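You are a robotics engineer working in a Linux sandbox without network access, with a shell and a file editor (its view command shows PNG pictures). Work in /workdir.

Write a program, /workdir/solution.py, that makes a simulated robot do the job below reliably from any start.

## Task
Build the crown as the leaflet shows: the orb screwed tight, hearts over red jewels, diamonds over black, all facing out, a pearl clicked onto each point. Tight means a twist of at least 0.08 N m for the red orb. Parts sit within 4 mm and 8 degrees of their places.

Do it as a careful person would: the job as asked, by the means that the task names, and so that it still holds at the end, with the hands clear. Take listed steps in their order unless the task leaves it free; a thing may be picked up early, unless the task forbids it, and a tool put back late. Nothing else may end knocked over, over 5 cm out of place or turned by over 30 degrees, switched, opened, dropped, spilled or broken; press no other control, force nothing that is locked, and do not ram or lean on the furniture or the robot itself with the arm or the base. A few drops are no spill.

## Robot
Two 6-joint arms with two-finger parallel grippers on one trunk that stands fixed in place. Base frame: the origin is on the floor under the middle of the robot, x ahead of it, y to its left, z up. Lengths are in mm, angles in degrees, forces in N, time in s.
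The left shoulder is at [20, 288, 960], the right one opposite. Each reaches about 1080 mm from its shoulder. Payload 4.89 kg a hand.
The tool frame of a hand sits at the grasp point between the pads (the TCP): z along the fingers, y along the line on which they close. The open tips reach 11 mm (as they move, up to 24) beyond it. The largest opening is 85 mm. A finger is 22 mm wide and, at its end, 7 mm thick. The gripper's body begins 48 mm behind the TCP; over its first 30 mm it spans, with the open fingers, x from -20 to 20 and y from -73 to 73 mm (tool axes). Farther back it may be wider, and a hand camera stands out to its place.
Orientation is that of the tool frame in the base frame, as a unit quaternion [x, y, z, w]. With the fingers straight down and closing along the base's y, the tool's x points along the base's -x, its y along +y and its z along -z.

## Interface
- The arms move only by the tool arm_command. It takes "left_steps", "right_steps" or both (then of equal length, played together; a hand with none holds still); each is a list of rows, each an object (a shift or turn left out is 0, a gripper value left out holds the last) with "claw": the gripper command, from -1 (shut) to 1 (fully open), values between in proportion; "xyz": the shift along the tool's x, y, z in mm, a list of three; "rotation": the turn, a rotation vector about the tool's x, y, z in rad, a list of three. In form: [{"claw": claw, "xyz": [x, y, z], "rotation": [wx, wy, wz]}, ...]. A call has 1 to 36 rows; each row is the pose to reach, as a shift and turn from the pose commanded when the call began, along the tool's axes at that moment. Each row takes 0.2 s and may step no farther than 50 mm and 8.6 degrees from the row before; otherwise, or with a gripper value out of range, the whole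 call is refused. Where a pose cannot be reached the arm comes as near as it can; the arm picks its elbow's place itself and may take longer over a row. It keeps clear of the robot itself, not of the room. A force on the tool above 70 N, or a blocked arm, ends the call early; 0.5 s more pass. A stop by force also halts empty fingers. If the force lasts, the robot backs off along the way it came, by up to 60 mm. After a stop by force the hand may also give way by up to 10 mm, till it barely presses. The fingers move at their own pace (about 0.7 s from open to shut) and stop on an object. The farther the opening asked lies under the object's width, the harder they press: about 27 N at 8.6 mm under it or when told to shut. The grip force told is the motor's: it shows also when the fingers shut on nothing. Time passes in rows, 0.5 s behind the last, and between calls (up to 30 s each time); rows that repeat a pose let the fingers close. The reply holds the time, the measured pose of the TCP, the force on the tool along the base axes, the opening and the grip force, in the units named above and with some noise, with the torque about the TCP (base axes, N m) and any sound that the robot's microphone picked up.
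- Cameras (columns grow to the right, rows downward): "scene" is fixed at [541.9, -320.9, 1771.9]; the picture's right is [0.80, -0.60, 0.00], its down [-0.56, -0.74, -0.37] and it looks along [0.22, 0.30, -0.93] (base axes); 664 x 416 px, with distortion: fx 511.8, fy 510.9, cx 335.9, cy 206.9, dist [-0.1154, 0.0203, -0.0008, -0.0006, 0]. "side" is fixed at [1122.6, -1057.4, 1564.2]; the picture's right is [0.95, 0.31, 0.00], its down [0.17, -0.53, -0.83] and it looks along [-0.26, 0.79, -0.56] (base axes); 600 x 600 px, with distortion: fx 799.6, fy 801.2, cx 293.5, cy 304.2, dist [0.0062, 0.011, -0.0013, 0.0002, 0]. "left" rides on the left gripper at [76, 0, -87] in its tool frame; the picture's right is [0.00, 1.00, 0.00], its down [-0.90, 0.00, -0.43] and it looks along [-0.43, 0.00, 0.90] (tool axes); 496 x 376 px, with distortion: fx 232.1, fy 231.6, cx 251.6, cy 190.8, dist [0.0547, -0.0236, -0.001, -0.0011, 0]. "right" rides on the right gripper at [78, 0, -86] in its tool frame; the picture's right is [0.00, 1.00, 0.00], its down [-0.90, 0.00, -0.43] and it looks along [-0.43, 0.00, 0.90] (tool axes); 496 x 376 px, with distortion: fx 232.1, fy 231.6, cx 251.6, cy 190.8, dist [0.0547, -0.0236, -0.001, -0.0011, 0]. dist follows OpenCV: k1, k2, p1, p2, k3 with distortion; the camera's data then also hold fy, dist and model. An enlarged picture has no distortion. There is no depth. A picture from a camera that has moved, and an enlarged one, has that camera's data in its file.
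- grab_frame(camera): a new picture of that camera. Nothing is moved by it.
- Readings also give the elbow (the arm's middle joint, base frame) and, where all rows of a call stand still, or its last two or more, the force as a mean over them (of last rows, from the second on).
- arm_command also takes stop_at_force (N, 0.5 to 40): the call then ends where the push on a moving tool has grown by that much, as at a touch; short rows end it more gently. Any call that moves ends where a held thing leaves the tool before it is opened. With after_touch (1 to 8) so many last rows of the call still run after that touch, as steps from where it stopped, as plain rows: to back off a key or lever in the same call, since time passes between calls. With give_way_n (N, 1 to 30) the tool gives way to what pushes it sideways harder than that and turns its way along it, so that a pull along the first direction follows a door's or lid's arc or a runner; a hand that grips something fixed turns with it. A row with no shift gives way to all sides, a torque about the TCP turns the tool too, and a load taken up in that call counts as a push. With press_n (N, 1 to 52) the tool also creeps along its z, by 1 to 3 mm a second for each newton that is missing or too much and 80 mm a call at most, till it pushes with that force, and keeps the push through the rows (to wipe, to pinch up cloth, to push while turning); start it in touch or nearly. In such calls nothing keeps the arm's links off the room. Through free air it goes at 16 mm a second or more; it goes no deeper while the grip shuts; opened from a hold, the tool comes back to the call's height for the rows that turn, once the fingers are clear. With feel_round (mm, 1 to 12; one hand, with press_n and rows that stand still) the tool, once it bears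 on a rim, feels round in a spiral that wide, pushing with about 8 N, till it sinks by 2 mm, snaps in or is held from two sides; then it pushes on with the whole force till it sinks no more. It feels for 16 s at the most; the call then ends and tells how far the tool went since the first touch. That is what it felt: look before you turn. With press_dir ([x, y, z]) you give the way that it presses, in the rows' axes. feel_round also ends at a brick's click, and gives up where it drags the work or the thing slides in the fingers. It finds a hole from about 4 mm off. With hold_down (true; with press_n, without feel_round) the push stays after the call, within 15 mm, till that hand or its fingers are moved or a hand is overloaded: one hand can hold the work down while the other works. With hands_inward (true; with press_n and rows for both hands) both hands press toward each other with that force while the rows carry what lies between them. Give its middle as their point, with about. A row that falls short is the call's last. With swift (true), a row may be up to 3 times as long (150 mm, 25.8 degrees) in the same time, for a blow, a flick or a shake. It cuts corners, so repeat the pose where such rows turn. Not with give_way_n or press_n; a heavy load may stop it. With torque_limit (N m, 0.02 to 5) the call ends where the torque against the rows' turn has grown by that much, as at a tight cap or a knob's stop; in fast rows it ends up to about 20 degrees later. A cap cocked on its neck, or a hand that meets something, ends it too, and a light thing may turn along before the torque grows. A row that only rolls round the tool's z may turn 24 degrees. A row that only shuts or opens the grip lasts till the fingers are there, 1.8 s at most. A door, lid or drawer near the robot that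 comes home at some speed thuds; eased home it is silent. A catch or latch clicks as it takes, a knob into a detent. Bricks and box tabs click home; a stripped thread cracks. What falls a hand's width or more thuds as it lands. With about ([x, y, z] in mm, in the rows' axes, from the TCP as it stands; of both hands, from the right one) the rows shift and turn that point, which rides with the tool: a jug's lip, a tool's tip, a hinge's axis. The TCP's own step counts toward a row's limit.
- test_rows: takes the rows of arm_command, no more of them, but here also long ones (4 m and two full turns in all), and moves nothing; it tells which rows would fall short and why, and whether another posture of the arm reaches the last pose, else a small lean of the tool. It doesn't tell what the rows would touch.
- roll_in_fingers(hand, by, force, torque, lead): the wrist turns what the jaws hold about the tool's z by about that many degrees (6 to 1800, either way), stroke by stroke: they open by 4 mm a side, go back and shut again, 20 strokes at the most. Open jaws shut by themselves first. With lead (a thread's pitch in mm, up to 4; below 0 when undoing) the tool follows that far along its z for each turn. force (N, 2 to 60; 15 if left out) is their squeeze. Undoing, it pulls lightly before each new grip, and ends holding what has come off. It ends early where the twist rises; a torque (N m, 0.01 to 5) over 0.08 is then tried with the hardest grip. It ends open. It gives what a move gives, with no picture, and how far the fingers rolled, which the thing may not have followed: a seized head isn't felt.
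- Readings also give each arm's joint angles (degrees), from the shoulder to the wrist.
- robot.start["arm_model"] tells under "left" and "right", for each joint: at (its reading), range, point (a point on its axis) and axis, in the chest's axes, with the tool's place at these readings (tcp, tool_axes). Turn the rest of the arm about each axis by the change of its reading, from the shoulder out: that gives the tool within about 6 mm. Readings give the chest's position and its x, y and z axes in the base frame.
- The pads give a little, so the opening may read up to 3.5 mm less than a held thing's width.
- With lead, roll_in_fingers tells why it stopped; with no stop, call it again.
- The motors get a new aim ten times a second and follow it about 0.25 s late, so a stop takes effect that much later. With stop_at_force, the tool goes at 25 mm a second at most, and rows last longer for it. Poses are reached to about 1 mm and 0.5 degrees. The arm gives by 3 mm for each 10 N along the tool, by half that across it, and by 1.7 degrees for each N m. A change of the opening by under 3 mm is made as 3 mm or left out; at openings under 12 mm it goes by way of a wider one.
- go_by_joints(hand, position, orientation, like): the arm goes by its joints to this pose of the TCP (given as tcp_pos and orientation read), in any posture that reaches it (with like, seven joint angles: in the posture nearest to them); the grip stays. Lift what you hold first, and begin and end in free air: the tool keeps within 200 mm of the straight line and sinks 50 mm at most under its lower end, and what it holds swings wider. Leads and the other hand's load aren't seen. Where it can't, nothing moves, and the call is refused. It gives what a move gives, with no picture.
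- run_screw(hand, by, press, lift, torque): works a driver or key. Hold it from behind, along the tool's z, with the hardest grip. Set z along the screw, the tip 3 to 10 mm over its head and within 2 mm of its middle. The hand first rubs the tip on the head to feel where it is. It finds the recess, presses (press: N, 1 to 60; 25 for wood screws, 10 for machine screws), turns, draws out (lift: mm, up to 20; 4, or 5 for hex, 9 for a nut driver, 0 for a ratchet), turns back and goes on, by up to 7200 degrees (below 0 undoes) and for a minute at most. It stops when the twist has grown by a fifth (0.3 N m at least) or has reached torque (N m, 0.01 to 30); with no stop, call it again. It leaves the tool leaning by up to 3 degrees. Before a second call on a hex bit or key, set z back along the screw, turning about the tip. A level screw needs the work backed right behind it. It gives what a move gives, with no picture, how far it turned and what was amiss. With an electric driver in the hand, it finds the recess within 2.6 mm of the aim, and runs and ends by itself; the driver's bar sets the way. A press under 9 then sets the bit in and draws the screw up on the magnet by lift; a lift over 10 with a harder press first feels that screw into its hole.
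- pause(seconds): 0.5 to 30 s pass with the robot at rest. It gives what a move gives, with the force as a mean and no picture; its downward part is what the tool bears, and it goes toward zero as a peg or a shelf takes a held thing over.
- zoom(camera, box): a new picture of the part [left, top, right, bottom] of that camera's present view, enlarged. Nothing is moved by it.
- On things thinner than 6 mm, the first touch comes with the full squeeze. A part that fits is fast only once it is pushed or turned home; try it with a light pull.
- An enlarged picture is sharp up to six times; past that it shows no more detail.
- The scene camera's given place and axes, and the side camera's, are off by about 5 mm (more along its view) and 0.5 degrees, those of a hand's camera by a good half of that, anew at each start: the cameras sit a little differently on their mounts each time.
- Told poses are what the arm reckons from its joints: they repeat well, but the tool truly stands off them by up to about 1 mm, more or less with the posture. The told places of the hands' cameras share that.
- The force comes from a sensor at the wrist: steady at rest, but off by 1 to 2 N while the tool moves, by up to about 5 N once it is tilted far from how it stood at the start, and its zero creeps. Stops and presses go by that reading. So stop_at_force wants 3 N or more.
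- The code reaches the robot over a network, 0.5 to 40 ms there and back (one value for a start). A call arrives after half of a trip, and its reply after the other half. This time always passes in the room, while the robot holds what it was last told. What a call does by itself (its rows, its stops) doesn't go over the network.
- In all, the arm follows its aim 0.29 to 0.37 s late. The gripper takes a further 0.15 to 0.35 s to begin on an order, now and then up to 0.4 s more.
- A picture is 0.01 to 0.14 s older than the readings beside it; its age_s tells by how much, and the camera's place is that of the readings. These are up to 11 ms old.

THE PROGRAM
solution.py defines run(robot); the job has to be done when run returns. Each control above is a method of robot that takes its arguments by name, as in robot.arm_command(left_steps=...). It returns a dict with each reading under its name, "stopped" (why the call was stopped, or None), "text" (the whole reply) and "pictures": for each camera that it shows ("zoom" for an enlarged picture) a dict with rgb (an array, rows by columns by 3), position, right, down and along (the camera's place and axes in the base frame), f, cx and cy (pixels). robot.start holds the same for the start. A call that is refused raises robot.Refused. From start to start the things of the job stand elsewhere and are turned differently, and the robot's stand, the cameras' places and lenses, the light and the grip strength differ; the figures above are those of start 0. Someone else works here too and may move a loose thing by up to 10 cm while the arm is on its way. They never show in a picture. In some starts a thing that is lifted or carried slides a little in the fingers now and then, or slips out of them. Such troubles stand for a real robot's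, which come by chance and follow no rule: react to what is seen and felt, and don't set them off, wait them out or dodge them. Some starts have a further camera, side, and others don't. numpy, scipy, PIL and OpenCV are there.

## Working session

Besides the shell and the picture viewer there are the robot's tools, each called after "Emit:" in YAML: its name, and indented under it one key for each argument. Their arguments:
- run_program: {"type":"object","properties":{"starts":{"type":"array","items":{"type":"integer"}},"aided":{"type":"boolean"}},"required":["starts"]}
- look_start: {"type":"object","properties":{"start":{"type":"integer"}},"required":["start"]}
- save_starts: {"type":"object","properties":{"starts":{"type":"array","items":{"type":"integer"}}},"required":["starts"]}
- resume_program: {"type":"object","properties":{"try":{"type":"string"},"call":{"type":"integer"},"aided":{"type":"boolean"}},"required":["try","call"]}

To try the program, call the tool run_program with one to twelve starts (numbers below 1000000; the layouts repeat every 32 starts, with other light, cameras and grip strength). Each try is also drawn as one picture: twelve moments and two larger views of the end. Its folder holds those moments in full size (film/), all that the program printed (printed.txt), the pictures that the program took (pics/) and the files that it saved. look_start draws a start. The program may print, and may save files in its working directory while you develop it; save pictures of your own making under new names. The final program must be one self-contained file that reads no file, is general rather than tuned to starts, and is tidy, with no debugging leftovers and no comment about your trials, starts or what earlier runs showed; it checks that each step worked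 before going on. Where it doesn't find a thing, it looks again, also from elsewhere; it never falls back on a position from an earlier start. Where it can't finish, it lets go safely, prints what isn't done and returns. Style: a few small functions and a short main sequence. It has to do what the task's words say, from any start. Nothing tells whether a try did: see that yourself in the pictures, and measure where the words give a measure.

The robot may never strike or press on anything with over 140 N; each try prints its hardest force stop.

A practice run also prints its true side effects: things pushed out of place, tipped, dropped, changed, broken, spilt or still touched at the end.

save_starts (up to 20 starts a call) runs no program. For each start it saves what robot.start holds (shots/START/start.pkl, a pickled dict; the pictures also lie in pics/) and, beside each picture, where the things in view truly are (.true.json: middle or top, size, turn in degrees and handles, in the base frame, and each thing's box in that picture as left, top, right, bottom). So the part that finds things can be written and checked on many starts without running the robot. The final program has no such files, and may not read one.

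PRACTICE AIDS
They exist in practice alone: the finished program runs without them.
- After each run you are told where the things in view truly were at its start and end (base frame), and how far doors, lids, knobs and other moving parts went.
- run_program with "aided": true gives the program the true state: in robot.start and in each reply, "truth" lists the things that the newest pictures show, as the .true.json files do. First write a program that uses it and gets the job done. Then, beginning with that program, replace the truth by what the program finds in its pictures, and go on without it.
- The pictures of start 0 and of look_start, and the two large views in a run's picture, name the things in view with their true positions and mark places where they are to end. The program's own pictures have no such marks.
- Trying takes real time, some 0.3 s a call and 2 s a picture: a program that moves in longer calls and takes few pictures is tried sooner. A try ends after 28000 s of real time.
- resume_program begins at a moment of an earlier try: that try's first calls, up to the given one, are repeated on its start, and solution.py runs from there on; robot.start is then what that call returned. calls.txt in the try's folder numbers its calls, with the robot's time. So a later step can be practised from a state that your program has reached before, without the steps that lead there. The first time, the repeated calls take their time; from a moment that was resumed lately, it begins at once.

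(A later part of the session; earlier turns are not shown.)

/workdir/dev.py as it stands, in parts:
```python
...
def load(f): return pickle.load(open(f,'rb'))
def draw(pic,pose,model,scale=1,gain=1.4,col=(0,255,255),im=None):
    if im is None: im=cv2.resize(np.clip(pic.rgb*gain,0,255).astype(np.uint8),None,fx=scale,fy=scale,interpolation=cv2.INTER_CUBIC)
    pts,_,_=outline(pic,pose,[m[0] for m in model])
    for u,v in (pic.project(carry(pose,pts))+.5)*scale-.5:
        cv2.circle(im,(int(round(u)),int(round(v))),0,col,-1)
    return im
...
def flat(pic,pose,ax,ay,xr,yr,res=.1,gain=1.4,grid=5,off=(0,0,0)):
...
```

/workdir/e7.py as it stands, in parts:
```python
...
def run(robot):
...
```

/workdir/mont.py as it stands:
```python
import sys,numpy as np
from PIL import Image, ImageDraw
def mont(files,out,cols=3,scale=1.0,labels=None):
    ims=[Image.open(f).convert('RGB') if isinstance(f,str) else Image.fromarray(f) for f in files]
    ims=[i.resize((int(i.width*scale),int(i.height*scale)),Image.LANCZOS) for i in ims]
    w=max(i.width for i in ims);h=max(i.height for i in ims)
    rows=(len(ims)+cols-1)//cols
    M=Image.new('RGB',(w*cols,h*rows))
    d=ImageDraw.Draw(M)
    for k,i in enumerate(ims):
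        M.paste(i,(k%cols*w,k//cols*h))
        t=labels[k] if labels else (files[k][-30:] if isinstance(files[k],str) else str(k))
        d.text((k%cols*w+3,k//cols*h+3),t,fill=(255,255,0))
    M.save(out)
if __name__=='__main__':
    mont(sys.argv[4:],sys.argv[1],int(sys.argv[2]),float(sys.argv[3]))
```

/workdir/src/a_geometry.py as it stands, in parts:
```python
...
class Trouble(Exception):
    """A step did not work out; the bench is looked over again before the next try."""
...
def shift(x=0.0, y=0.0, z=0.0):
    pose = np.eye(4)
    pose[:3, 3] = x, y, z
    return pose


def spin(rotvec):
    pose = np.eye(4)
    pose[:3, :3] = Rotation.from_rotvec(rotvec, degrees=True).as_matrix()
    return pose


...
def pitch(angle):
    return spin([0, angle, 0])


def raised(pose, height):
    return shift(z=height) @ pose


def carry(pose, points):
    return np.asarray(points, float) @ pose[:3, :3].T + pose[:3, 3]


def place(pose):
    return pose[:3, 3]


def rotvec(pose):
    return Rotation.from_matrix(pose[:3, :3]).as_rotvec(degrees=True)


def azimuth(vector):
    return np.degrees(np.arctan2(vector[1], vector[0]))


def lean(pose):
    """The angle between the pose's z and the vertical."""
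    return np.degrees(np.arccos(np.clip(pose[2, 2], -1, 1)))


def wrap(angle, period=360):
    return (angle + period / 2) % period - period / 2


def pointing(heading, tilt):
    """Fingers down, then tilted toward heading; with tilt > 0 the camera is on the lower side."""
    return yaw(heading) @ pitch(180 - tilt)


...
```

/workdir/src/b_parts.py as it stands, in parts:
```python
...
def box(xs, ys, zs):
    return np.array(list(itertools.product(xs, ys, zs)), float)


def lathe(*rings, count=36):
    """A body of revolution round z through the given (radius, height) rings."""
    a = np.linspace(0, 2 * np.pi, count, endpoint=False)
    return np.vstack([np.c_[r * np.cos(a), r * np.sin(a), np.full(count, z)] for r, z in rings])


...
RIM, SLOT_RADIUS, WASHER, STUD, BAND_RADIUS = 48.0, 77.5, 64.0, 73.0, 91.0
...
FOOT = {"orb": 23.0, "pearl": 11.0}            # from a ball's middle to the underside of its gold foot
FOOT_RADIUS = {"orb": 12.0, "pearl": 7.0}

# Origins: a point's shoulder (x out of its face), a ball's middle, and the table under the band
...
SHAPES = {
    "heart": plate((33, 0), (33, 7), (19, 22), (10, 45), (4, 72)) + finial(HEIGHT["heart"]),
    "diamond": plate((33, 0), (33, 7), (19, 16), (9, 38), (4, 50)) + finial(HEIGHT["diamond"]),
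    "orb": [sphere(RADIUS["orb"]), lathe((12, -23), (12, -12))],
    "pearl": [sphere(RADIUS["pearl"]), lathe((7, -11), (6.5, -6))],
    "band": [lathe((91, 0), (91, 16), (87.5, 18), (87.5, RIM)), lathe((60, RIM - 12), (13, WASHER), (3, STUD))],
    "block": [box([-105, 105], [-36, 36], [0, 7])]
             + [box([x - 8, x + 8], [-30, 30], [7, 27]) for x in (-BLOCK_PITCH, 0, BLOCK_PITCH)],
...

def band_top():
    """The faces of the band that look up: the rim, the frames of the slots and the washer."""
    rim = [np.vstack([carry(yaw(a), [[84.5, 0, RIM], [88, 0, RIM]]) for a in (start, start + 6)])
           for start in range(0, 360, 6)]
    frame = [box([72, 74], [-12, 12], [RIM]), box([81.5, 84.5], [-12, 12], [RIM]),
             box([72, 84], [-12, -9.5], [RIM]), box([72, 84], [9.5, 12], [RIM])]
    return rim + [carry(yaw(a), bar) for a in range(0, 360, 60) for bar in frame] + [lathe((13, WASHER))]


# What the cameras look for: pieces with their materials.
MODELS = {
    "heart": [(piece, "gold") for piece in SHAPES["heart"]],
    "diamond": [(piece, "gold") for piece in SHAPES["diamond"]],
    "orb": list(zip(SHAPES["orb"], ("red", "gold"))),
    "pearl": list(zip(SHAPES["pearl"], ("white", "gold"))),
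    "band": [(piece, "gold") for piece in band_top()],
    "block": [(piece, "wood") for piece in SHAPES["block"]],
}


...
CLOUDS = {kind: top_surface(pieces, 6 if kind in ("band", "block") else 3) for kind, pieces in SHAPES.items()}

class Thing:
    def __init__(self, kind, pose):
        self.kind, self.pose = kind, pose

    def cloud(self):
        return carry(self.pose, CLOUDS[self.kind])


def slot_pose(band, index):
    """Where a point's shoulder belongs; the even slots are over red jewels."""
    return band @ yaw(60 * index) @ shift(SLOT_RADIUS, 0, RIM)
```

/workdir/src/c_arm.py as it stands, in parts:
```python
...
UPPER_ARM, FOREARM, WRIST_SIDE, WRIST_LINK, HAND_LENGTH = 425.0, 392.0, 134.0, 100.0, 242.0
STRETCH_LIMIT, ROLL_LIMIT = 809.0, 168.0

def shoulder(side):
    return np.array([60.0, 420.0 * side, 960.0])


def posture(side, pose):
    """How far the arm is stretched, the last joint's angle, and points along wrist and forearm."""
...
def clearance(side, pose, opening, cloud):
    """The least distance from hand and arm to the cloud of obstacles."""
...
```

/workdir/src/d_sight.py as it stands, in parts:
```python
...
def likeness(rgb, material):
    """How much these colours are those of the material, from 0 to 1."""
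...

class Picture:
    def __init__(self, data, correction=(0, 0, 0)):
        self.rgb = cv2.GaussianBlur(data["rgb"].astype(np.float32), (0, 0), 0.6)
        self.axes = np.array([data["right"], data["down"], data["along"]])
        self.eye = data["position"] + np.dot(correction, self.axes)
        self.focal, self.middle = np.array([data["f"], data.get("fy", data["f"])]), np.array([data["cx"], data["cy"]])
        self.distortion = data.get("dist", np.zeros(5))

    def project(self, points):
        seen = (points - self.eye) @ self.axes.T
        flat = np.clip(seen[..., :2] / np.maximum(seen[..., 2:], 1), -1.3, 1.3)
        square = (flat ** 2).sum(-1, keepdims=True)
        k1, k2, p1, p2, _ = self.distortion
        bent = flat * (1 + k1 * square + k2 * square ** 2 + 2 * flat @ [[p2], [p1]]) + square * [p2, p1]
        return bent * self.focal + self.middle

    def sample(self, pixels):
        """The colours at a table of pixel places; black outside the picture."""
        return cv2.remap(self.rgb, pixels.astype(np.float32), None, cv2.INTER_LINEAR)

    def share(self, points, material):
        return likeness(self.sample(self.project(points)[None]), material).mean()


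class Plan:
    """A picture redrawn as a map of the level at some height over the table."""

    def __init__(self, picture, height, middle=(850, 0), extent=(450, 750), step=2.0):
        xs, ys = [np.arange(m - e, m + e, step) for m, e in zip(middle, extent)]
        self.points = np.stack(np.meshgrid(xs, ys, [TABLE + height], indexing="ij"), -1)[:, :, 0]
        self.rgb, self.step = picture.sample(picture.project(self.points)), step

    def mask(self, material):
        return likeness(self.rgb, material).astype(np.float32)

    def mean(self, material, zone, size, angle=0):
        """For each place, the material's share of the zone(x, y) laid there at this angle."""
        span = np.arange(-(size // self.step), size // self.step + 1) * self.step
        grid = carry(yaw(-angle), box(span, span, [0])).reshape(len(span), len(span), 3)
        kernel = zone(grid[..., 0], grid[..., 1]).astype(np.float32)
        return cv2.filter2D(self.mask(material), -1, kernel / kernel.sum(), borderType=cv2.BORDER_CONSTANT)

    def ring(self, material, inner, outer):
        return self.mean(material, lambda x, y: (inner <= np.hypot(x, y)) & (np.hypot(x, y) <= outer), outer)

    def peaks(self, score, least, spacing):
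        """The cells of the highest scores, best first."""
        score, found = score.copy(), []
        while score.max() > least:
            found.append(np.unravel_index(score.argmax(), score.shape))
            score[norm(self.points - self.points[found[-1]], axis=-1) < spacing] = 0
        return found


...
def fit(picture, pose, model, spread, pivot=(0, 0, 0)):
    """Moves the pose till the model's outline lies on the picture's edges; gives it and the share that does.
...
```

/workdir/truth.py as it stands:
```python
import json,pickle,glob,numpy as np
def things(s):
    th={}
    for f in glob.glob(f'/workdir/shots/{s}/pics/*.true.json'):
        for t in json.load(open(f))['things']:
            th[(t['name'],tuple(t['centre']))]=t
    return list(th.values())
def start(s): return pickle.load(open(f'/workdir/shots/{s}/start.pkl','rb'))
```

View /workdir/v/a.png

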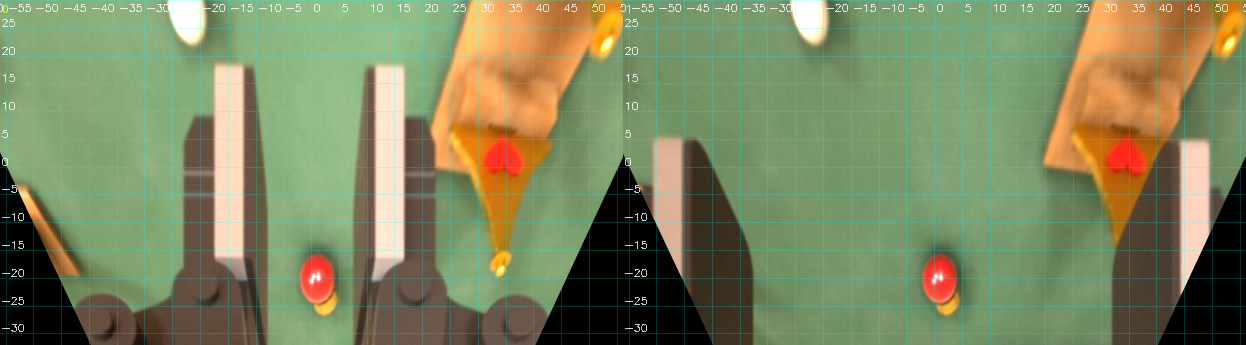

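```bash
cd /workdir && ls runs; cut -c1-210 runs/009*/printed.txt | tail -32; cut -c1-230 runs/011*/printed.txt | head -14; python3 mont.py v/a.png 3 0.8 runs/006_start3/k{0,1,2}.png
```

```text
003_start0
004_start0
005_start3
006_start3
007_start25
008_start25
009_start25
010_start25
011_start25
012_start25
r 4.1 [ 449.4 -449.7 1099.5] err [-0.6  0.3 -0.5] [ 0.1  0.  -0. ] F [ 0.  -0.1 -0.6] T [0.01, 0.02, 0.0] w 85.2 0.1 
l 9.8 [735.  205.2 942.3] err [ 0.2  0.2 -0.5] [-0.1 -0.  -0.2] F [ 0.6 -1.1 -0.2] T [0.11, 0.09, -0.03] w 19.2 0.1 
l 11.1 [733.8 220.1 848.5] err [-0.7  0.1 -0.3] [-0.2 -0.1 -0.2] F [ 0.8 -0.3  0. ] T [0.02, 0.1, -0.04] w 19.2 0.0 
l 12.5 [734.  204.9 822.7] err [-0.8 -0.1 -0.1] [-0.1 -0.1 -0.3] F [ 1.  -0.4  0.5] T [0.08, 0.14, -0.07] w 19.2 0.0 
l 13.7 [734.1 204.9 822.6] err [-0.7 -0.1 -0.2] [-0.1 -0.2 -0.2] F [ 1.5 -0.5  0.3] T [0.05, 0.12, -0.06] w 4.0 34.1 
l 15.2 [734.  205.  852.6] err [-0.8  0.  -0.2] [-0.1 -0.1 -0.3] F [ 1.1 -1.6 -0.7] T [0.15, 0.14, -0.08] w 4.0 34.0 
l 16.4 [734.2 205.1 973.2] err [-0.6  0.1  0.4] [ 0.   0.1 -0. ] F [ 0.5 -0.3 -0.8] T [-0.03, 0.07, -0.04] w 4.0 34.4 
[('tall heart point', [734.0, 194.0, 950.0], -89.0, 0), ('short diamond point', [725.0, -249.0, 788.0], -67.0, 0), ('tall heart point', [875.0, 196.0, 799.0], -89.0, 0), ('short diamond point', [805.0, 195.0, 7
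Traceback (most recent call last):
  File "solution.py", line 118, in run
    H.travel(g+V(0,0,140),A); H.move(g+V(0,0,26),A)
    ~~~~~~~~^^^^^^^^^^^^^^^^
  File "solution.py", line 69, in travel
    assert e<1,('unreachable',p,e)
           ^^^
AssertionError: ('unreachable', array([803.        ,  42.5       , 978.78460969]), np.float64(821.6005977715516))
l 46.0 [786.3  43.9 898.5] err [-0.2  0.2 -0.3] [0.1 0.1 0. ] F [ 1.1 -0.3  0.1] T [0.05, 0.16, 0.01] w 17.6 37.3 
l 47.2 [786.5  44.  897.7] err [0.  0.3 0.4] [0. 0. 0.] F [ 1.9 -0.9  1.9] T [0.11, 0.17, 0.01] w 17.6 37.3 
l 48.5 [786.3  44.  896.4] err [-0.2  0.3  0.6] [-0.  -0.1  0. ] F [ 1.9 -0.7  2.3] T [0.09, 0.18, 0.01] w 17.6 38.3 
l 49.8 [786.3  44.  895.4] err [-0.2  0.3  1.1] [0. 0. 0.] F [ 0.8 -0.5  4. ] T [0.08, -0.03, 0.05] w 17.6 37.6 
l 51.1 [786.7  44.1 892.9] err [0.2 0.4 0.1] [0.1 0.1 0. ] F [ 0.7 -0.4  0.5] T [0.06, 0.04, 0.01] w 17.6 37.7 
l 52.4 [786.7  43.8 891.9] err [0.2 0.1 0.6] [0. 0. 0.] F [ 1.1 -0.8  1.7] T [0.1, 0.06, 0.02] w 17.6 37.4 
l 53.6 [786.6  44.3 890.5] err [0.1 0.6 0.7] [0. 0. 0.] F [ 0.3 -0.8  2.7] T [0.08, 0.05, 0.03] w 17.6 37.7 
l 54.9 [786.5  43.8 889. ] err [0.  0.1 0.7] [0. 0. 0.] F [ 0.5 -1.   3.6] T [0.09, 0.07, 0.03] w 17.6 38.1 
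l 56.2 [786.6  43.9 888.6] err [0.1 0.2 1.8] [0. 0. 0.] F [ 0.7 -0.8  3.2] T [0.07, 0.09, 0.02] w 17.6 38.0 
l 57.5 [786.6  43.6 887.6] err [ 0.1 -0.1  2.3] [-0.  -0.1  0. ] F [ 0.  -1.2  6.2] T [0.07, 0.03, 0.03] w 17.6 37.7 
l 58.7 [786.8  43.2 888. ] err [ 0.3 -0.5  4.2] [-0.2 -0.2 -0. ] F [-0.2 -0.9  9.1] T [0.01, -0.03, 0.01] w 17.6 37.7 
l 60.0 [786.7  43.9 891.3] err [0.2 0.2 9. ] [-0.2 -0.6 -0.1] F [ 1.5 -0.6 15.8] T [0.0, 0.11, -0.01] w 17.6 37.9 ['heard: snap']
l 61.3 [786.7  43.7 891.4] err [ 0.2  0.  10.6] [-0.2 -0.6 -0.1] F [ 1.4 -0.5 17.8] T [-0.02, 0.12, -0.01] w 17.6 37.8 
l 62.5 [786.6  43.4 891.3] err [ 0.1 -0.3 12. ] [-0.2 -0.7 -0.1] F [ 1.4 -0.5 19.6] T [0.03, 0.12, 0.0] w 17.6 37.6 
```

View /workdir/v/a.png

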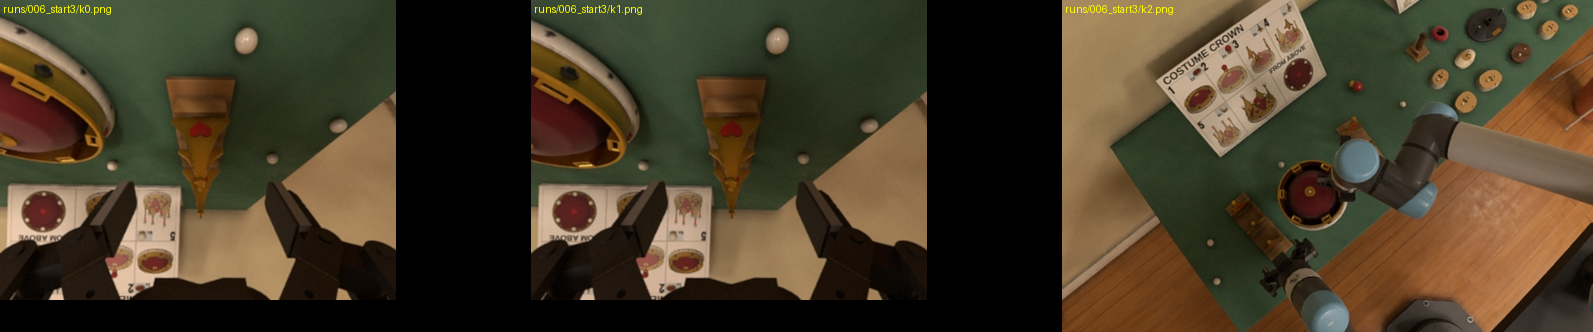

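```bash
cd /workdir && cut -c1-200 runs/008*/printed.txt | sed 's/err \[[^]]*\] \[[^]]*\]//' | head -40; cat > t3.py <<'E'
from dev import *
pic=Picture(load('runs/006_start3/k0.pkl'))
P,q=fit(pic,shift(736,4,738)@yaw(192),MODELS['band'],(3,3,3,.3,.3,2),(0,0,RIM)); print(place(P),q)
d=load('runs/010_start25/l4.pkl')
a=flat(pic,P,1,2,(-30,30),(0,55),.15,2.5,5,(89,0,0))
b=flat(pic,P@yaw(-60),1,2,(-30,30),(0,55),.15,2.5,5,(89,0,0))
mont([a,b],'v/a.png',2,1)
E
python3 t3.py
```

```text
r 128.4 [793.2 -35.6 838.3]  F [-0.4  0.1  0.3] T [-0.07, -0.07, 0.0] w 29.6 37.5 
r 129.9 [793.2 -35.6 838.3]  F [-0.3  0.2  0.4] T [-0.08, -0.06, 0.0] w 29.6 37.8 
r 132.4 [793.2 -35.6 838.3]  F [-3.8 -1.5 15. ] T [-0.08, -0.04, -0.01] w 29.6 37.8 
r 135.2 [794.1 -35.9 838.3]  F [-1.  -1.9 15.8] T [-0.09, -0.09, -0.02] w 29.6 37.6 
r 136.7 [794.1 -35.9 838.3]  F [-1.  -1.3 15.8] T [-0.1, -0.06, -0.04] w 29.6 37.8 
r 138.4 [794.  -36.  838.3]  F [-0.4  0.2 -0.9] T [-0.03, -0.06, 0.0] w 42.4 0.0 
r 141.9 [792.8 -33.7 829.7]  F [0.  0.2 0.2] T [-0.02, -0.01, -0.02] w 42.4 0.0 ['right hand out of reach, approached as far as the arm can: row 14 (row 14: joi
r 143.4 [792.9 -34.  829.9]  F [ 0.3 -0.9  0.7] T [-0.06, -0.03, -0.01] w 28.9 37.6 
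r 144.8 [792.9 -34.  829.9]  F [ 0.6 -1.1  0.6] T [-0.05, 0.01, -0.02] w 28.9 37.8 
r 154.8 [794.1 -33.6 829.1]  F [ 2.9 -0.6 13.3] T [0.09, -0.07, 0.03] w 28.9 37.7 
r 156.2 [794.1 -33.6 829.1]  F [ 3.1 -0.6 13.5] T [0.07, -0.03, 0.03] w 28.9 37.5 
r 157.9 [794.1 -33.6 829. ]  F [-0.2 -0.2 -0.6] T [0.0, -0.03, 0.01] w 42.0 0.0 
r 165.1 [793.9 -33.6 829.1]  F [-0.4  0.7 -0.9] T [-0.11, -0.07, 0.0] w 42.0 0.1 
r 166.6 [793.9 -33.4 829.3]  F [-0.1  1.7 -0.3] T [-0.1, -0.02, -0.02] w 29.2 37.9 
r 168.0 [793.9 -33.4 829.3]  F [-0.5  1.9 -0.1] T [-0.11, -0.06, 0.0] w 29.2 38.0 
r 178.0 [793.8 -33.  828. ]  F [-7.5 -3.8 13. ] T [0.13, 0.01, 0.0] w 29.2 38.1 
r 179.5 [793.8 -33.  828. ]  F [-7.3 -3.5 13.6] T [0.11, 0.03, 0.01] w 29.2 37.3 
r 181.2 [793.8 -33.1 827.9]  F [-0.1  0.3 -0.6] T [-0.04, -0.03, -0.01] w 42.0 0.0 
r 188.3 [794.  -32.5 827.8]  F [-0.1  1.  -1. ] T [-0.13, -0.02, -0.02] w 42.0 0.0 
r 190.4 [794.  -32.6 828. ]  F [ 0.2  1.  -0.5] T [-0.17, 0.0, -0.01] w 29.2 38.2 
r 191.9 [794.  -32.6 828. ]  F [ 0.3  0.9 -0.5] T [-0.15, -0.01, -0.03] w 29.2 37.5 
r 199.4 [795.3 -31.7 826.9]  F [ 0.9 -0.1 -0.3] T [0.02, 0.01, -0.16] w 28.9 38.4 ['stopped in row 31 (right hand): the torque grew by the amount asked; the comman
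r 200.9 [795.3 -31.7 826.9]  F [-0.1 -0.3 -1.1] T [-0.04, -0.03, -0.14] w 28.9 37.6 
[('red orb', [795.0, -33.0, 823.0], -154.0, 0)]
[('crown band', [795.0, -33.0, 776.0], 178.0, 0)]
r 203.2 [795.5 -31.6 826.7]  F [-6.4 -2.8 19.2] T [-0.12, -0.05, 0.12] w 28.9 37.6 
r 205.0 [795.6 -31.5 826.6]  F [-7.1 -2.7 20.9] T [-0.16, -0.11, 0.18] w 28.9 37.4 
r 207.1 [795.4 -31.4 825.9]  F [-5.5 -0.4 19.4] T [-0.08, 0.02, 0.19] w 28.3 37.9 
r 209.0 [795.7 -31.2 825.4]  F [-5.4 -1.  19.5] T [-0.05, -0.04, 0.52] w 28.9 37.7 
r 210.9 [795.7 -31.2 824.4]  F [-5.6 -0.9 19.6] T [-0.08, 0.0, 0.4] w 29.2 38.0 
r 212.7 [795.8 -31.6 823.4]  F [-7.1 -3.2 19.4] T [-0.1, -0.09, 0.34] w 29.2 37.3 
r 214.8 [795.5 -31.4 822.5]  F [-5.5 -2.8 18.9] T [-0.15, -0.01, 0.16] w 29.2 37.7 
r 216.7 [795.  -31.4 821.4]  F [-4.9 -3.1 23.6] T [-0.17, -0.14, 0.02] w 29.2 37.6 
r 218.6 [795.4 -31.4 820.6]  F [-4.5 -1.4 16.8] T [-0.15, 0.1, -0.02] w 29.2 37.5 
r 220.6 [795.  -31.7 819.6]  F [-5.7 -3.2 19.8] T [0.24, 0.18, 0.06] w 29.2 38.3 
[('red orb', [794.0, -33.0, 821.0], -168.0, 1)]
[('crown band', [793.0, -32.0, 774.0], 169.0, 1)]
[736.66   0.33 736.57] 0.36791214956672824
```

View /workdir/v/a.png

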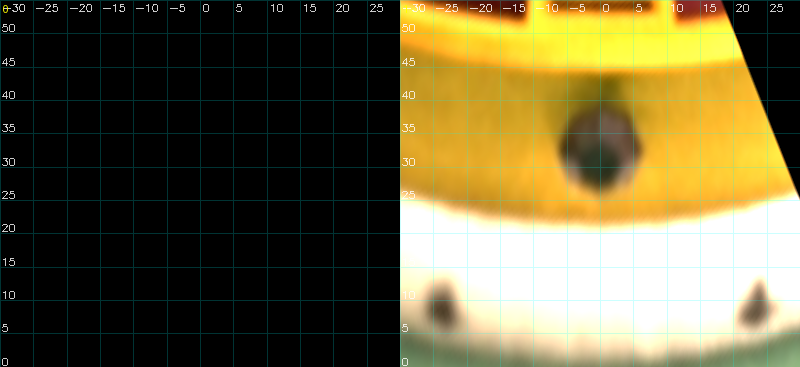

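```bash
cd /workdir && python3 - <<'E'
s=open('src/b_parts.py').read()
a=s.index('def band_top():'); b=s.index('# What the cameras')
s=s[:a]+'''def band_top():
    """The faces of the band that look up: the rim, the slots' housings and the washer."""
    rim = [np.vstack([carry(yaw(a), [[84.5, 0, RIM], [88, 0, RIM]]) for a in (start, start + 6)])
           for start in range(0, 360, 6)]
    housings = [carry(yaw(a), box([71, 85], [-11.9, 11.9], [RIM])) for a in range(0, 360, 60)]
    return rim + housings + [lathe((13, WASHER))]


'''+s[b:]
s=s.replace('''    "block": [(piece, "wood") for piece in SHAPES["block"]],
''','''    "block": [(piece, "wood") for piece in SHAPES["block"]],
    "pads": [(box([11], [43.9 * side, 49.0 * side], [-28.2, 5.9]), "pad") for side in (1, -1)],
''')
a=s.index('class Thing:')
s=s[:a]+'''class Thing:
    """Something on the table, or riding on its parent: a hand, a block, the band or a point."""

    def __init__(self, kind, pose, parent=None):
        self.kind, self.parent, self.pose = kind, parent, pose
        self.seen = False  # by a hand's camera, where it is now

    @property
    def pose(self):
        return self.parent.pose @ self.local if self.parent else self.local

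    @pose.setter
    def pose(self, pose):
        self.local = inv(self.parent.pose) @ pose if self.parent else pose

    def attach(self, parent):
        self.parent, self.pose = parent, self.pose

    def rides_on(self, other):
        return self is other or (self.parent is not None and self.parent.rides_on(other))

    def cloud(self):
        return carry(self.pose, CLOUDS[self.kind])
'''
s=s.replace('''FOOT_RADIUS = {"orb": 12.0, "pearl": 7.0}
''','''LYING = {"orb": 82.5, "pearl": 79.0}           # how far a ball's axis leans when it lies on its side
''').replace('box([-105, 105], [-36, 36], [0, 7])','box([-105, 105], [-36, 36], [0, 7])')
open('src/b_parts.py','w').write(s)

s=open('src/d_sight.py').read()
a=s.index('class Picture:'); b=s.index('    def project(')
s=s[:a]+'''class Picture:
    def __init__(self, data, correction=np.eye(4)):
        """correction takes the camera from its told pose to its true one, in its own axes."""
        self.rgb = cv2.GaussianBlur(data["rgb"].astype(np.float32), (0, 0), 0.6)
        told = shift(*data["position"])
        told[:3, :3] = np.transpose([data["right"], data["down"], data["along"]])
        self.view = told @ correction
        self.focal, self.middle = np.array([data["f"], data.get("fy", data["f"])]), np.array([data["cx"], data["cy"]])
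        self.distortion = data.get("dist", np.zeros(5))

'''+s[b:]
s=s.replace("seen = (points - self.eye) @ self.axes.T","seen = (points - place(self.view)) @ self.view[:3, :3]")
s=s.replace('''    def share(self, points, material):
        return likeness(self.sample(self.project(points)[None]), material).mean()
''','''    def shows(self, points, material):
        """For each of a table of points, how much it looks like the material."""
        return likeness(self.sample(self.project(np.array(points, ndmin=3))), material)
''')
s=s.replace('class Plan:','class Map:')
open('src/d_sight.py','w').write(s)
E
cat >> src/c_arm.py <<'E'


def attitude(pose):
    """The tool's tilt from straight down, as a rotation vector, and its heading."""
    axis = np.cross([0, 0, -1], pose[:3, 2])
    tilt = axis * (180 - lean(pose)) / max(norm(axis), 1e-9)
    return tilt, azimuth(-(spin(-tilt) @ pose)[:3, 0])


def between(side, start, goal, step=45.0):
    """Rows from start to goal that set off and arrive gently, rolling the way that the wrist can."""
    (tilt, heading), (goal_tilt, goal_heading) = attitude(start), attitude(goal)
    roll = posture(side, goal)[1] - posture(side, start)[1]
    turn, way = roll + wrap(goal_heading - heading - roll), place(goal) - place(start)
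    count = int(1.6 * max(norm(way) / step, (abs(turn) + norm(goal_tilt - tilt)) / 8.4)) + 1
    return [shift(*(place(start) + part * way)) @ spin(tilt + part * (goal_tilt - tilt)) @ pointing(heading + part * turn, 0)
            for part in (1 - np.cos(np.linspace(0, np.pi, count + 1)[1:])) / 2]


def within_reach(side, pose):
    """The pose, drawn toward the shoulder as far as the arm needs."""
    inward = (shoulder(side) - place(pose)) * [1, 1, 0]
    while posture(side, pose)[0] > STRETCH_LIMIT:
        pose = shift(*(3 * inward / norm(inward))) @ pose
    return pose
E
cat > src/e_hand.py <<'E'


# ---------------------------------------------------------------- a hand

class Hand:
    def __init__(self, robot, name):
        self.robot, self.name, self.side = robot, name, 1 if name == "left" else -1
        self.read(robot.start)
        self.aim, self.held = self.pose, None
        self.lens = Picture(robot.start["pictures"][name])
        self.mount, self.correction = inv(self.pose) @ self.lens.view, np.eye(4)

    def read(self, reply):
        self.pose = shift(*reply[self.name + "_tcp_pos"])
        self.pose[:3, :3] = Rotation.from_quat(reply[self.name + "_orientation"]).as_matrix()
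        self.width, self.report = reply[self.name + "_width"], reply["text"]
        self.force, self.torque = np.array(reply[self.name + "_force"]), np.array(reply[self.name + "_wrist_torque"])

    def rides_on(self, other):
        return self is other

    def follow(self, poses, opening=None, **limits):
        """Runs through the poses; tells whether one of the limits ended the run."""
        claw = {} if opening is None else {"claw": opening / 42.5 - 1}
        for first in range(0, len(poses), 21):
            steps = [inv(self.aim) @ pose for pose in poses[first:first + 21]]
            rows = [{"xyz": place(s).tolist(), "rotation": np.radians(rotvec(s)).tolist(), **claw} for s in steps]
            reply = self.robot.arm_command(**{self.name + "_steps": rows}, **limits)
            self.read(reply)
            if reply["stopped"] or "out of reach" in reply["text"]:
                self.aim = self.pose
                if limits and reply["stopped"]:
                    return True
                raise Trouble(f"the {self.name} hand was stopped: {reply['stopped'] or 'out of reach'}")
            self.aim = poses[first + len(steps) - 1]
        return False

    def move(self, goal, step=30.0, **limits):
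        return self.follow(between(self.side, self.aim, goal, step) + [goal], **limits)

    def grip(self, opening):
        self.follow([self.aim], opening)

    def gap(self, pose, opening, obstacles):
        """How near the hand at this pose, with what it holds, comes to the obstacles (a tree of points)."""
        gap = clearance(self.side, pose, opening, obstacles.data)
        if self.held:
            gap = min(gap, obstacles.query(carry(pose @ self.held.local, CLOUDS[self.held.kind][::5]))[0].min())
        return gap

    def travel(self, goal, cloud, opening=None):
        """Goes to the goal by the lowest way that is well clear of the cloud."""
        obstacles, width = cKDTree(cloud), max(self.width, opening or 0)
        ends = [(end, min(self.gap(end, width, obstacles), 25)) for end in (self.aim, goal)]
        for lift in range(0, 301, 30):
            corners = [self.aim] + [raised(end, np.clip(PARK_HEIGHT - end[2, 3], 0, lift)) for end, _ in ends] + [goal]
            way = [within_reach(self.side, pose) for a, b in zip(corners, corners[1:]) for pose in between(self.side, a, b)]
            if all(self.gap(pose, width, obstacles)
                   > min(22, *[gap - 3 + 0.15 * norm(place(pose) - place(end)) for end, gap in ends]) for pose in way):
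                self.follow(way + way[-1:], opening)
                self.aim = self.pose
                return
        raise Trouble(f"there is no free way for the {self.name} hand")

    def park(self, cloud):
        home = shift(380, 500 * self.side, PARK_HEIGHT) @ pointing(0, 0)
        if norm(place(home) - place(self.pose)) > 5:
            self.travel(home, cloud)

    def look(self, points, margin):
        """An enlarged picture of these points and of some mm round them."""
        self.lens.view = self.pose @ self.mount
        pixels = self.lens.project(np.vstack([np.add(points, corner) for corner in margin * np.r_[np.eye(3), -np.eye(3)]]))
        size = self.lens.rgb.shape[1::-1]
        low, high = np.clip(pixels.min(0), 0, size), np.clip(pixels.max(0), 0, size)
        if (high - low).min() < 10:
            raise Trouble(f"the {self.name} camera is looking elsewhere")
        reply = self.robot.zoom(camera=self.name, box=np.r_[low, high].round().astype(int).tolist())
        return Picture(reply["pictures"]["zoom"], self.correction)

    def calibrate(self):
        """Finds how the camera really sits, from where it sees the open fingers."""
        picture = self.look(carry(self.pose, np.vstack([piece for piece, _ in MODELS["pads"]])), 8)
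        seen, share = fit(picture, self.pose, MODELS["pads"], (3, 3, 3, 0.3, 0.3, 0.3))
        if share > 0.3:
            self.correction = inv(picture.view) @ self.pose @ inv(seen) @ picture.view
E
sed -i 's/^STRETCH_LIMIT, ROLL_LIMIT = 809.0, 168.0/STRETCH_LIMIT, ROLL_LIMIT, PARK_HEIGHT = 809.0, 168.0, 1100.0/' src/c_arm.py
cat > t4.py <<'E'
from dev import *
import truth as T
ims=[]
for s in range(32):
    S=T.start(s); row=''
    for n in('left','right'):
        class R: start=S
        h=Hand(R,n); pic=Picture(S['pictures'][n])
        seen,q=fit(pic,h.pose,MODELS['pads'],(3,3,3,.3,.3,.3))
        true=inv(seen)@pic.view; told=h.mount
        row+=' told %s true %s rot %s q %.2f |'%(place(told),place(true),rotvec(inv(h.pose)@seen),q)
        if s<3: ims.append(draw(pic,seen,MODELS['pads'],2)[300:700,150:850])
    if s<16: print(s,row)
mont(ims,'v/a.png',2,.8)
E
python3 t4.py
```

```text
0  told [ 75.77   0.9  -86.85] true [ 76.45  -2.38 -89.5 ] rot [-0.12 -0.    0.17] q 0.87 | told [ 79.07  -0.21 -85.04] true [ 73.6    2.77 -92.68] rot [ 0.13 -0.01 -0.13] q 0.88 |
1  told [ 76.5    0.75 -87.2 ] true [ 76.69   0.78 -83.57] rot [-0.06  0.05  0.09] q 0.86 | told [ 76.5   -0.65 -86.4 ] true [ 76.63  -1.35 -90.32] rot [-0.03  0.   -0.  ] q 0.72 |
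2  told [ 77.4   -0.05 -87.1 ] true [ 75.77   2.25 -84.19] rot [-0.08 -0.02  0.06] q 0.87 | told [ 75.8   -0.15 -86.2 ] true [ 75.19  -0.5  -91.5 ] rot [-0.1   0.   -0.01] q 0.85 |
3  told [ 75.9   -1.05 -87.1 ] true [ 75.89   0.11 -89.22] rot [-0.05 -0.01  0.05] q 0.88 | told [ 76.03   0.7  -86.35] true [ 74.74   1.01 -83.46] rot [-0.02 -0.03  0.06] q 0.90 |
4  told [ 76.63   0.92 -87.65] true [ 76.24   0.08 -90.15] rot [0.05 0.04 0.03] q 0.84 | told [ 75.7  -0.6 -86.4] true [ 75.86   1.45 -88.49] rot [-0.03  0.    0.05] q 0.87 |
5  told [ 75.8   -0.72 -87.2 ] true [ 73.33   1.66 -85.39] rot [ 0.1   0.05 -0.04] q 0.92 | told [ 76.5   0.8 -86.7] true [ 77.56   2.1  -92.27] rot [0.03 0.02 0.03] q 0.89 |
6  told [ 75.73   0.77 -87.35] true [ 78.95   0.16 -91.96] rot [ 0.09  0.01 -0.06] q 0.87 | told [ 77.03  -0.4  -86.45] true [ 76.52   2.13 -91.7 ] rot [ 0.06  0.03 -0.02] q 0.90 |
7  told [ 75.7   -0.55 -87.2 ] true [ 74.98   1.3  -88.13] rot [-0.05  0.01  0.06] q 0.91 | told [ 76.53   0.53 -86.46] true [ 74.41   2.25 -89.1 ] rot [ 0.11  0.02 -0.13] q 0.92 |
8  told [ 75.23   0.25 -87.25] true [ 75.85  -0.25 -89.81] rot [ 0.    0.05 -0.03] q 0.89 | told [ 77.     0.25 -86.  ] true [ 73.48   2.58 -84.84] rot [-0.11  0.01  0.16] q 0.90 |
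9  told [ 76.5  -1.2 -87.3] true [ 77.46   0.44 -88.89] rot [0.08 0.09 0.02] q 0.83 | told [ 76.4   0.3 -86.1] true [ 75.99   0.82 -90.99] rot [-0.11  0.01  0.13] q 0.88 |
10  told [ 76.8    0.55 -87.3 ] true [ 74.15   1.   -84.61] rot [ 0.05 -0.02 -0.03] q 0.67 | told [ 76.17  -0.5  -86.45] true [ 77.44   1.04 -85.91] rot [-0.1   0.03  0.12] q 0.82 |
11  told [ 76.9  -0.7 -87.3] true [ 73.77  -0.44 -86.16] rot [0.   0.01 0.04] q 0.78 | told [ 75.8   0.2 -86.2] true [ 76.2   1.2 -87.7] rot [-0.03  0.   -0.  ] q 0.89 |
12  told [ 75.6   0.  -87. ] true [ 75.61   0.67 -86.53] rot [-0.03 -0.02  0.02] q 0.84 | told [ 76.68   0.14 -86.45] true [ 77.94   2.49 -91.71] rot [-0.08  0.01  0.11] q 0.90 |
13  told [ 75.43   0.7  -87.45] true [ 76.89   3.1  -89.25] rot [0.07 0.05 0.02] q 0.85 | told [ 77.   -0.1 -86.2] true [ 74.31   1.05 -89.16] rot [-0.13  0.01  0.19] q 0.89 |
14  told [ 76.9   -0.45 -87.4 ] true [ 74.34   1.59 -90.  ] rot [ 0.04 -0.03 -0.02] q 0.86 | told [ 75.8   0.4 -86.4] true [ 79.05   2.49 -87.71] rot [-0.    0.01  0.03] q 0.69 |
15  told [ 76.25   0.77 -86.99] true [ 76.79  -1.57 -89.26] rot [-0.1   0.07  0.11] q 0.85 | told [ 76.4   -0.63 -86.7 ] true [ 75.5   -0.94 -82.64] rot [-0.16 -0.02  0.16] q 0.89 |
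```

View /workdir/v/a.png

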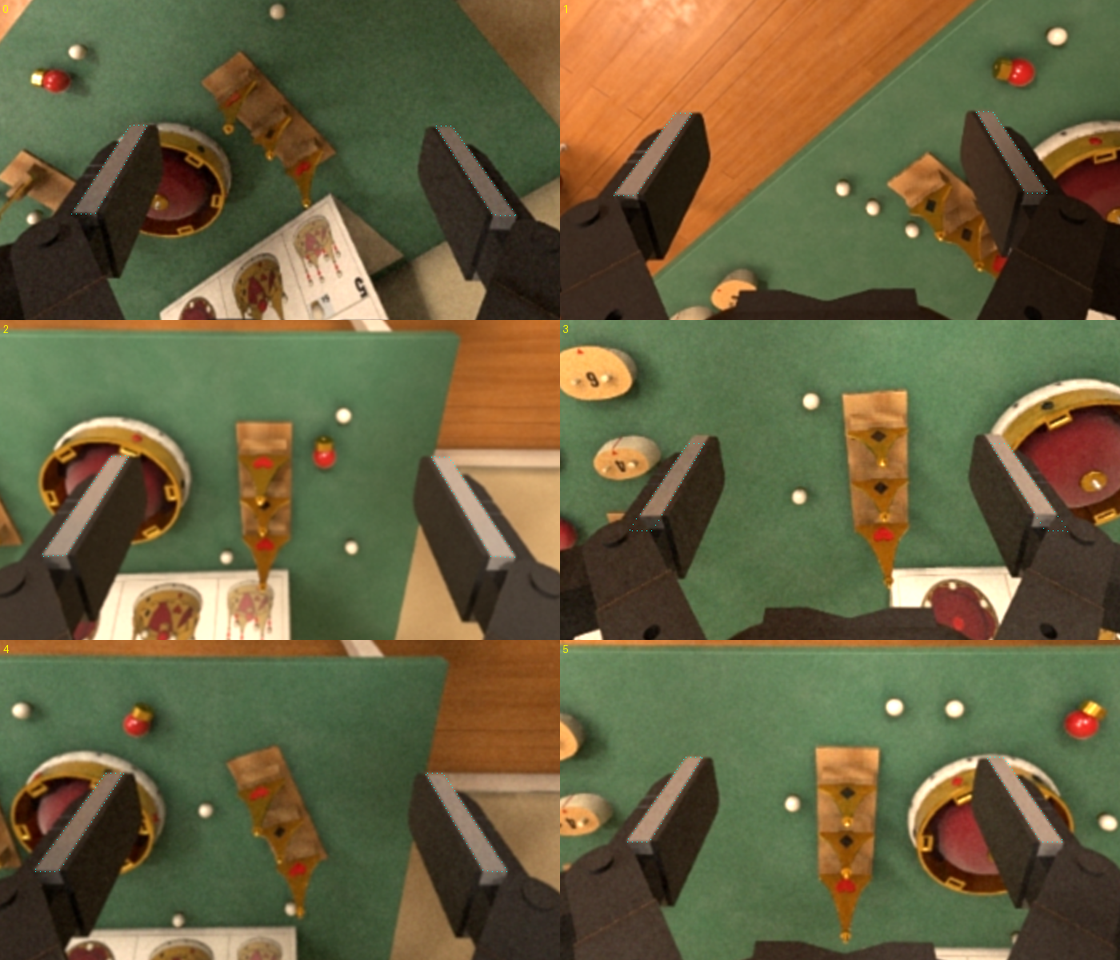

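```bash
cd /workdir && cat > t5.py <<'E'
from dev import *
for f in sorted(glob.glob('runs/010*/*.pkl')+glob.glob('runs/007*/o[0-35].pkl')+glob.glob('runs/006*/[hdc]1.pkl')):
    d=load(f)
    if 'tcp' not in d: continue
    Tl=shift(*d['tcp']); Tl[:3,:3]=d['R']; m=inv(Tl)@Picture(d).view
    print(f,place(m),rotvec(m@inv(pitch(-25.6)@yaw(90))),round(d['f']))
E
python3 t5.py
```

```text
runs/006_start3/c1.pkl [ 75.6    0.54 -85.96] [-0.01  0.05 -0.01] 412
runs/006_start3/d1.pkl [ 76.52   0.54 -86.14] [-0.08  0.09 -0.07] 792
runs/006_start3/h1.pkl [ 76.1   -1.   -86.99] [-0.02  0.09 -0.06] 651
runs/007_start25/o0.pkl [ 75.57   0.06 -86.74] [-0.06  0.05  0.01] 1001
runs/007_start25/o1.pkl [ 75.69   0.45 -86.9 ] [ 0.03  0.08 -0.06] 775
runs/007_start25/o2.pkl [ 76.63  -0.43 -86.35] [ 0.08  0.08 -0.02] 775
runs/007_start25/o3.pkl [ 75.9   -0.29 -86.26] [ 0.07  0.14 -0.04] 978
runs/007_start25/o5.pkl [ 75.89  -0.57 -86.22] [-0.02  0.05  0.03] 987
runs/010_start25/l0.pkl [ 76.01   1.13 -87.24] [-0.11  0.16 -0.04] 606
runs/010_start25/l1.pkl [ 75.72   1.22 -87.24] [ 0.02  0.15 -0.05] 506
runs/010_start25/l2.pkl [ 75.53   1.22 -87.37] [-0.03  0.17 -0.08] 501
runs/010_start25/l3.pkl [ 77.24  -0.17 -86.51] [-0.05  0.15  0.05] 602
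runs/010_start25/l4.pkl [ 77.16   0.45 -87.41] [ 0.    0.18 -0.11] 782
runs/010_start25/l5.pkl [ 77.29   0.24 -86.65] [0.09 0.11 0.16] 602
runs/010_start25/l6.pkl [ 77.12   0.28 -86.67] [0.08 0.11 0.15] 602
runs/010_start25/l7.pkl [ 77.05  -0.53 -87.55] [-0.07  0.14 -0.05] 955
runs/010_start25/l8.pkl [ 77.39  -0.43 -87.28] [-0.05  0.14  0.01] 1026
runs/010_start25/l9.pkl [ 77.34   0.43 -86.79] [0.09 0.11 0.15] 1459
runs/010_start25/la.pkl [ 77.39   0.43 -86.71] [0.08 0.11 0.15] 1479
runs/010_start25/r0.pkl [ 75.87   0.59 -86.11] [-0.02  0.2  -0.06] 580
runs/010_start25/r1.pkl [ 75.97   0.68 -85.97] [ 0.01 -0.01 -0.04] 482
runs/010_start25/r2.pkl [ 76.17   0.66 -86.06] [ 0.02  0.02 -0.04] 501
```

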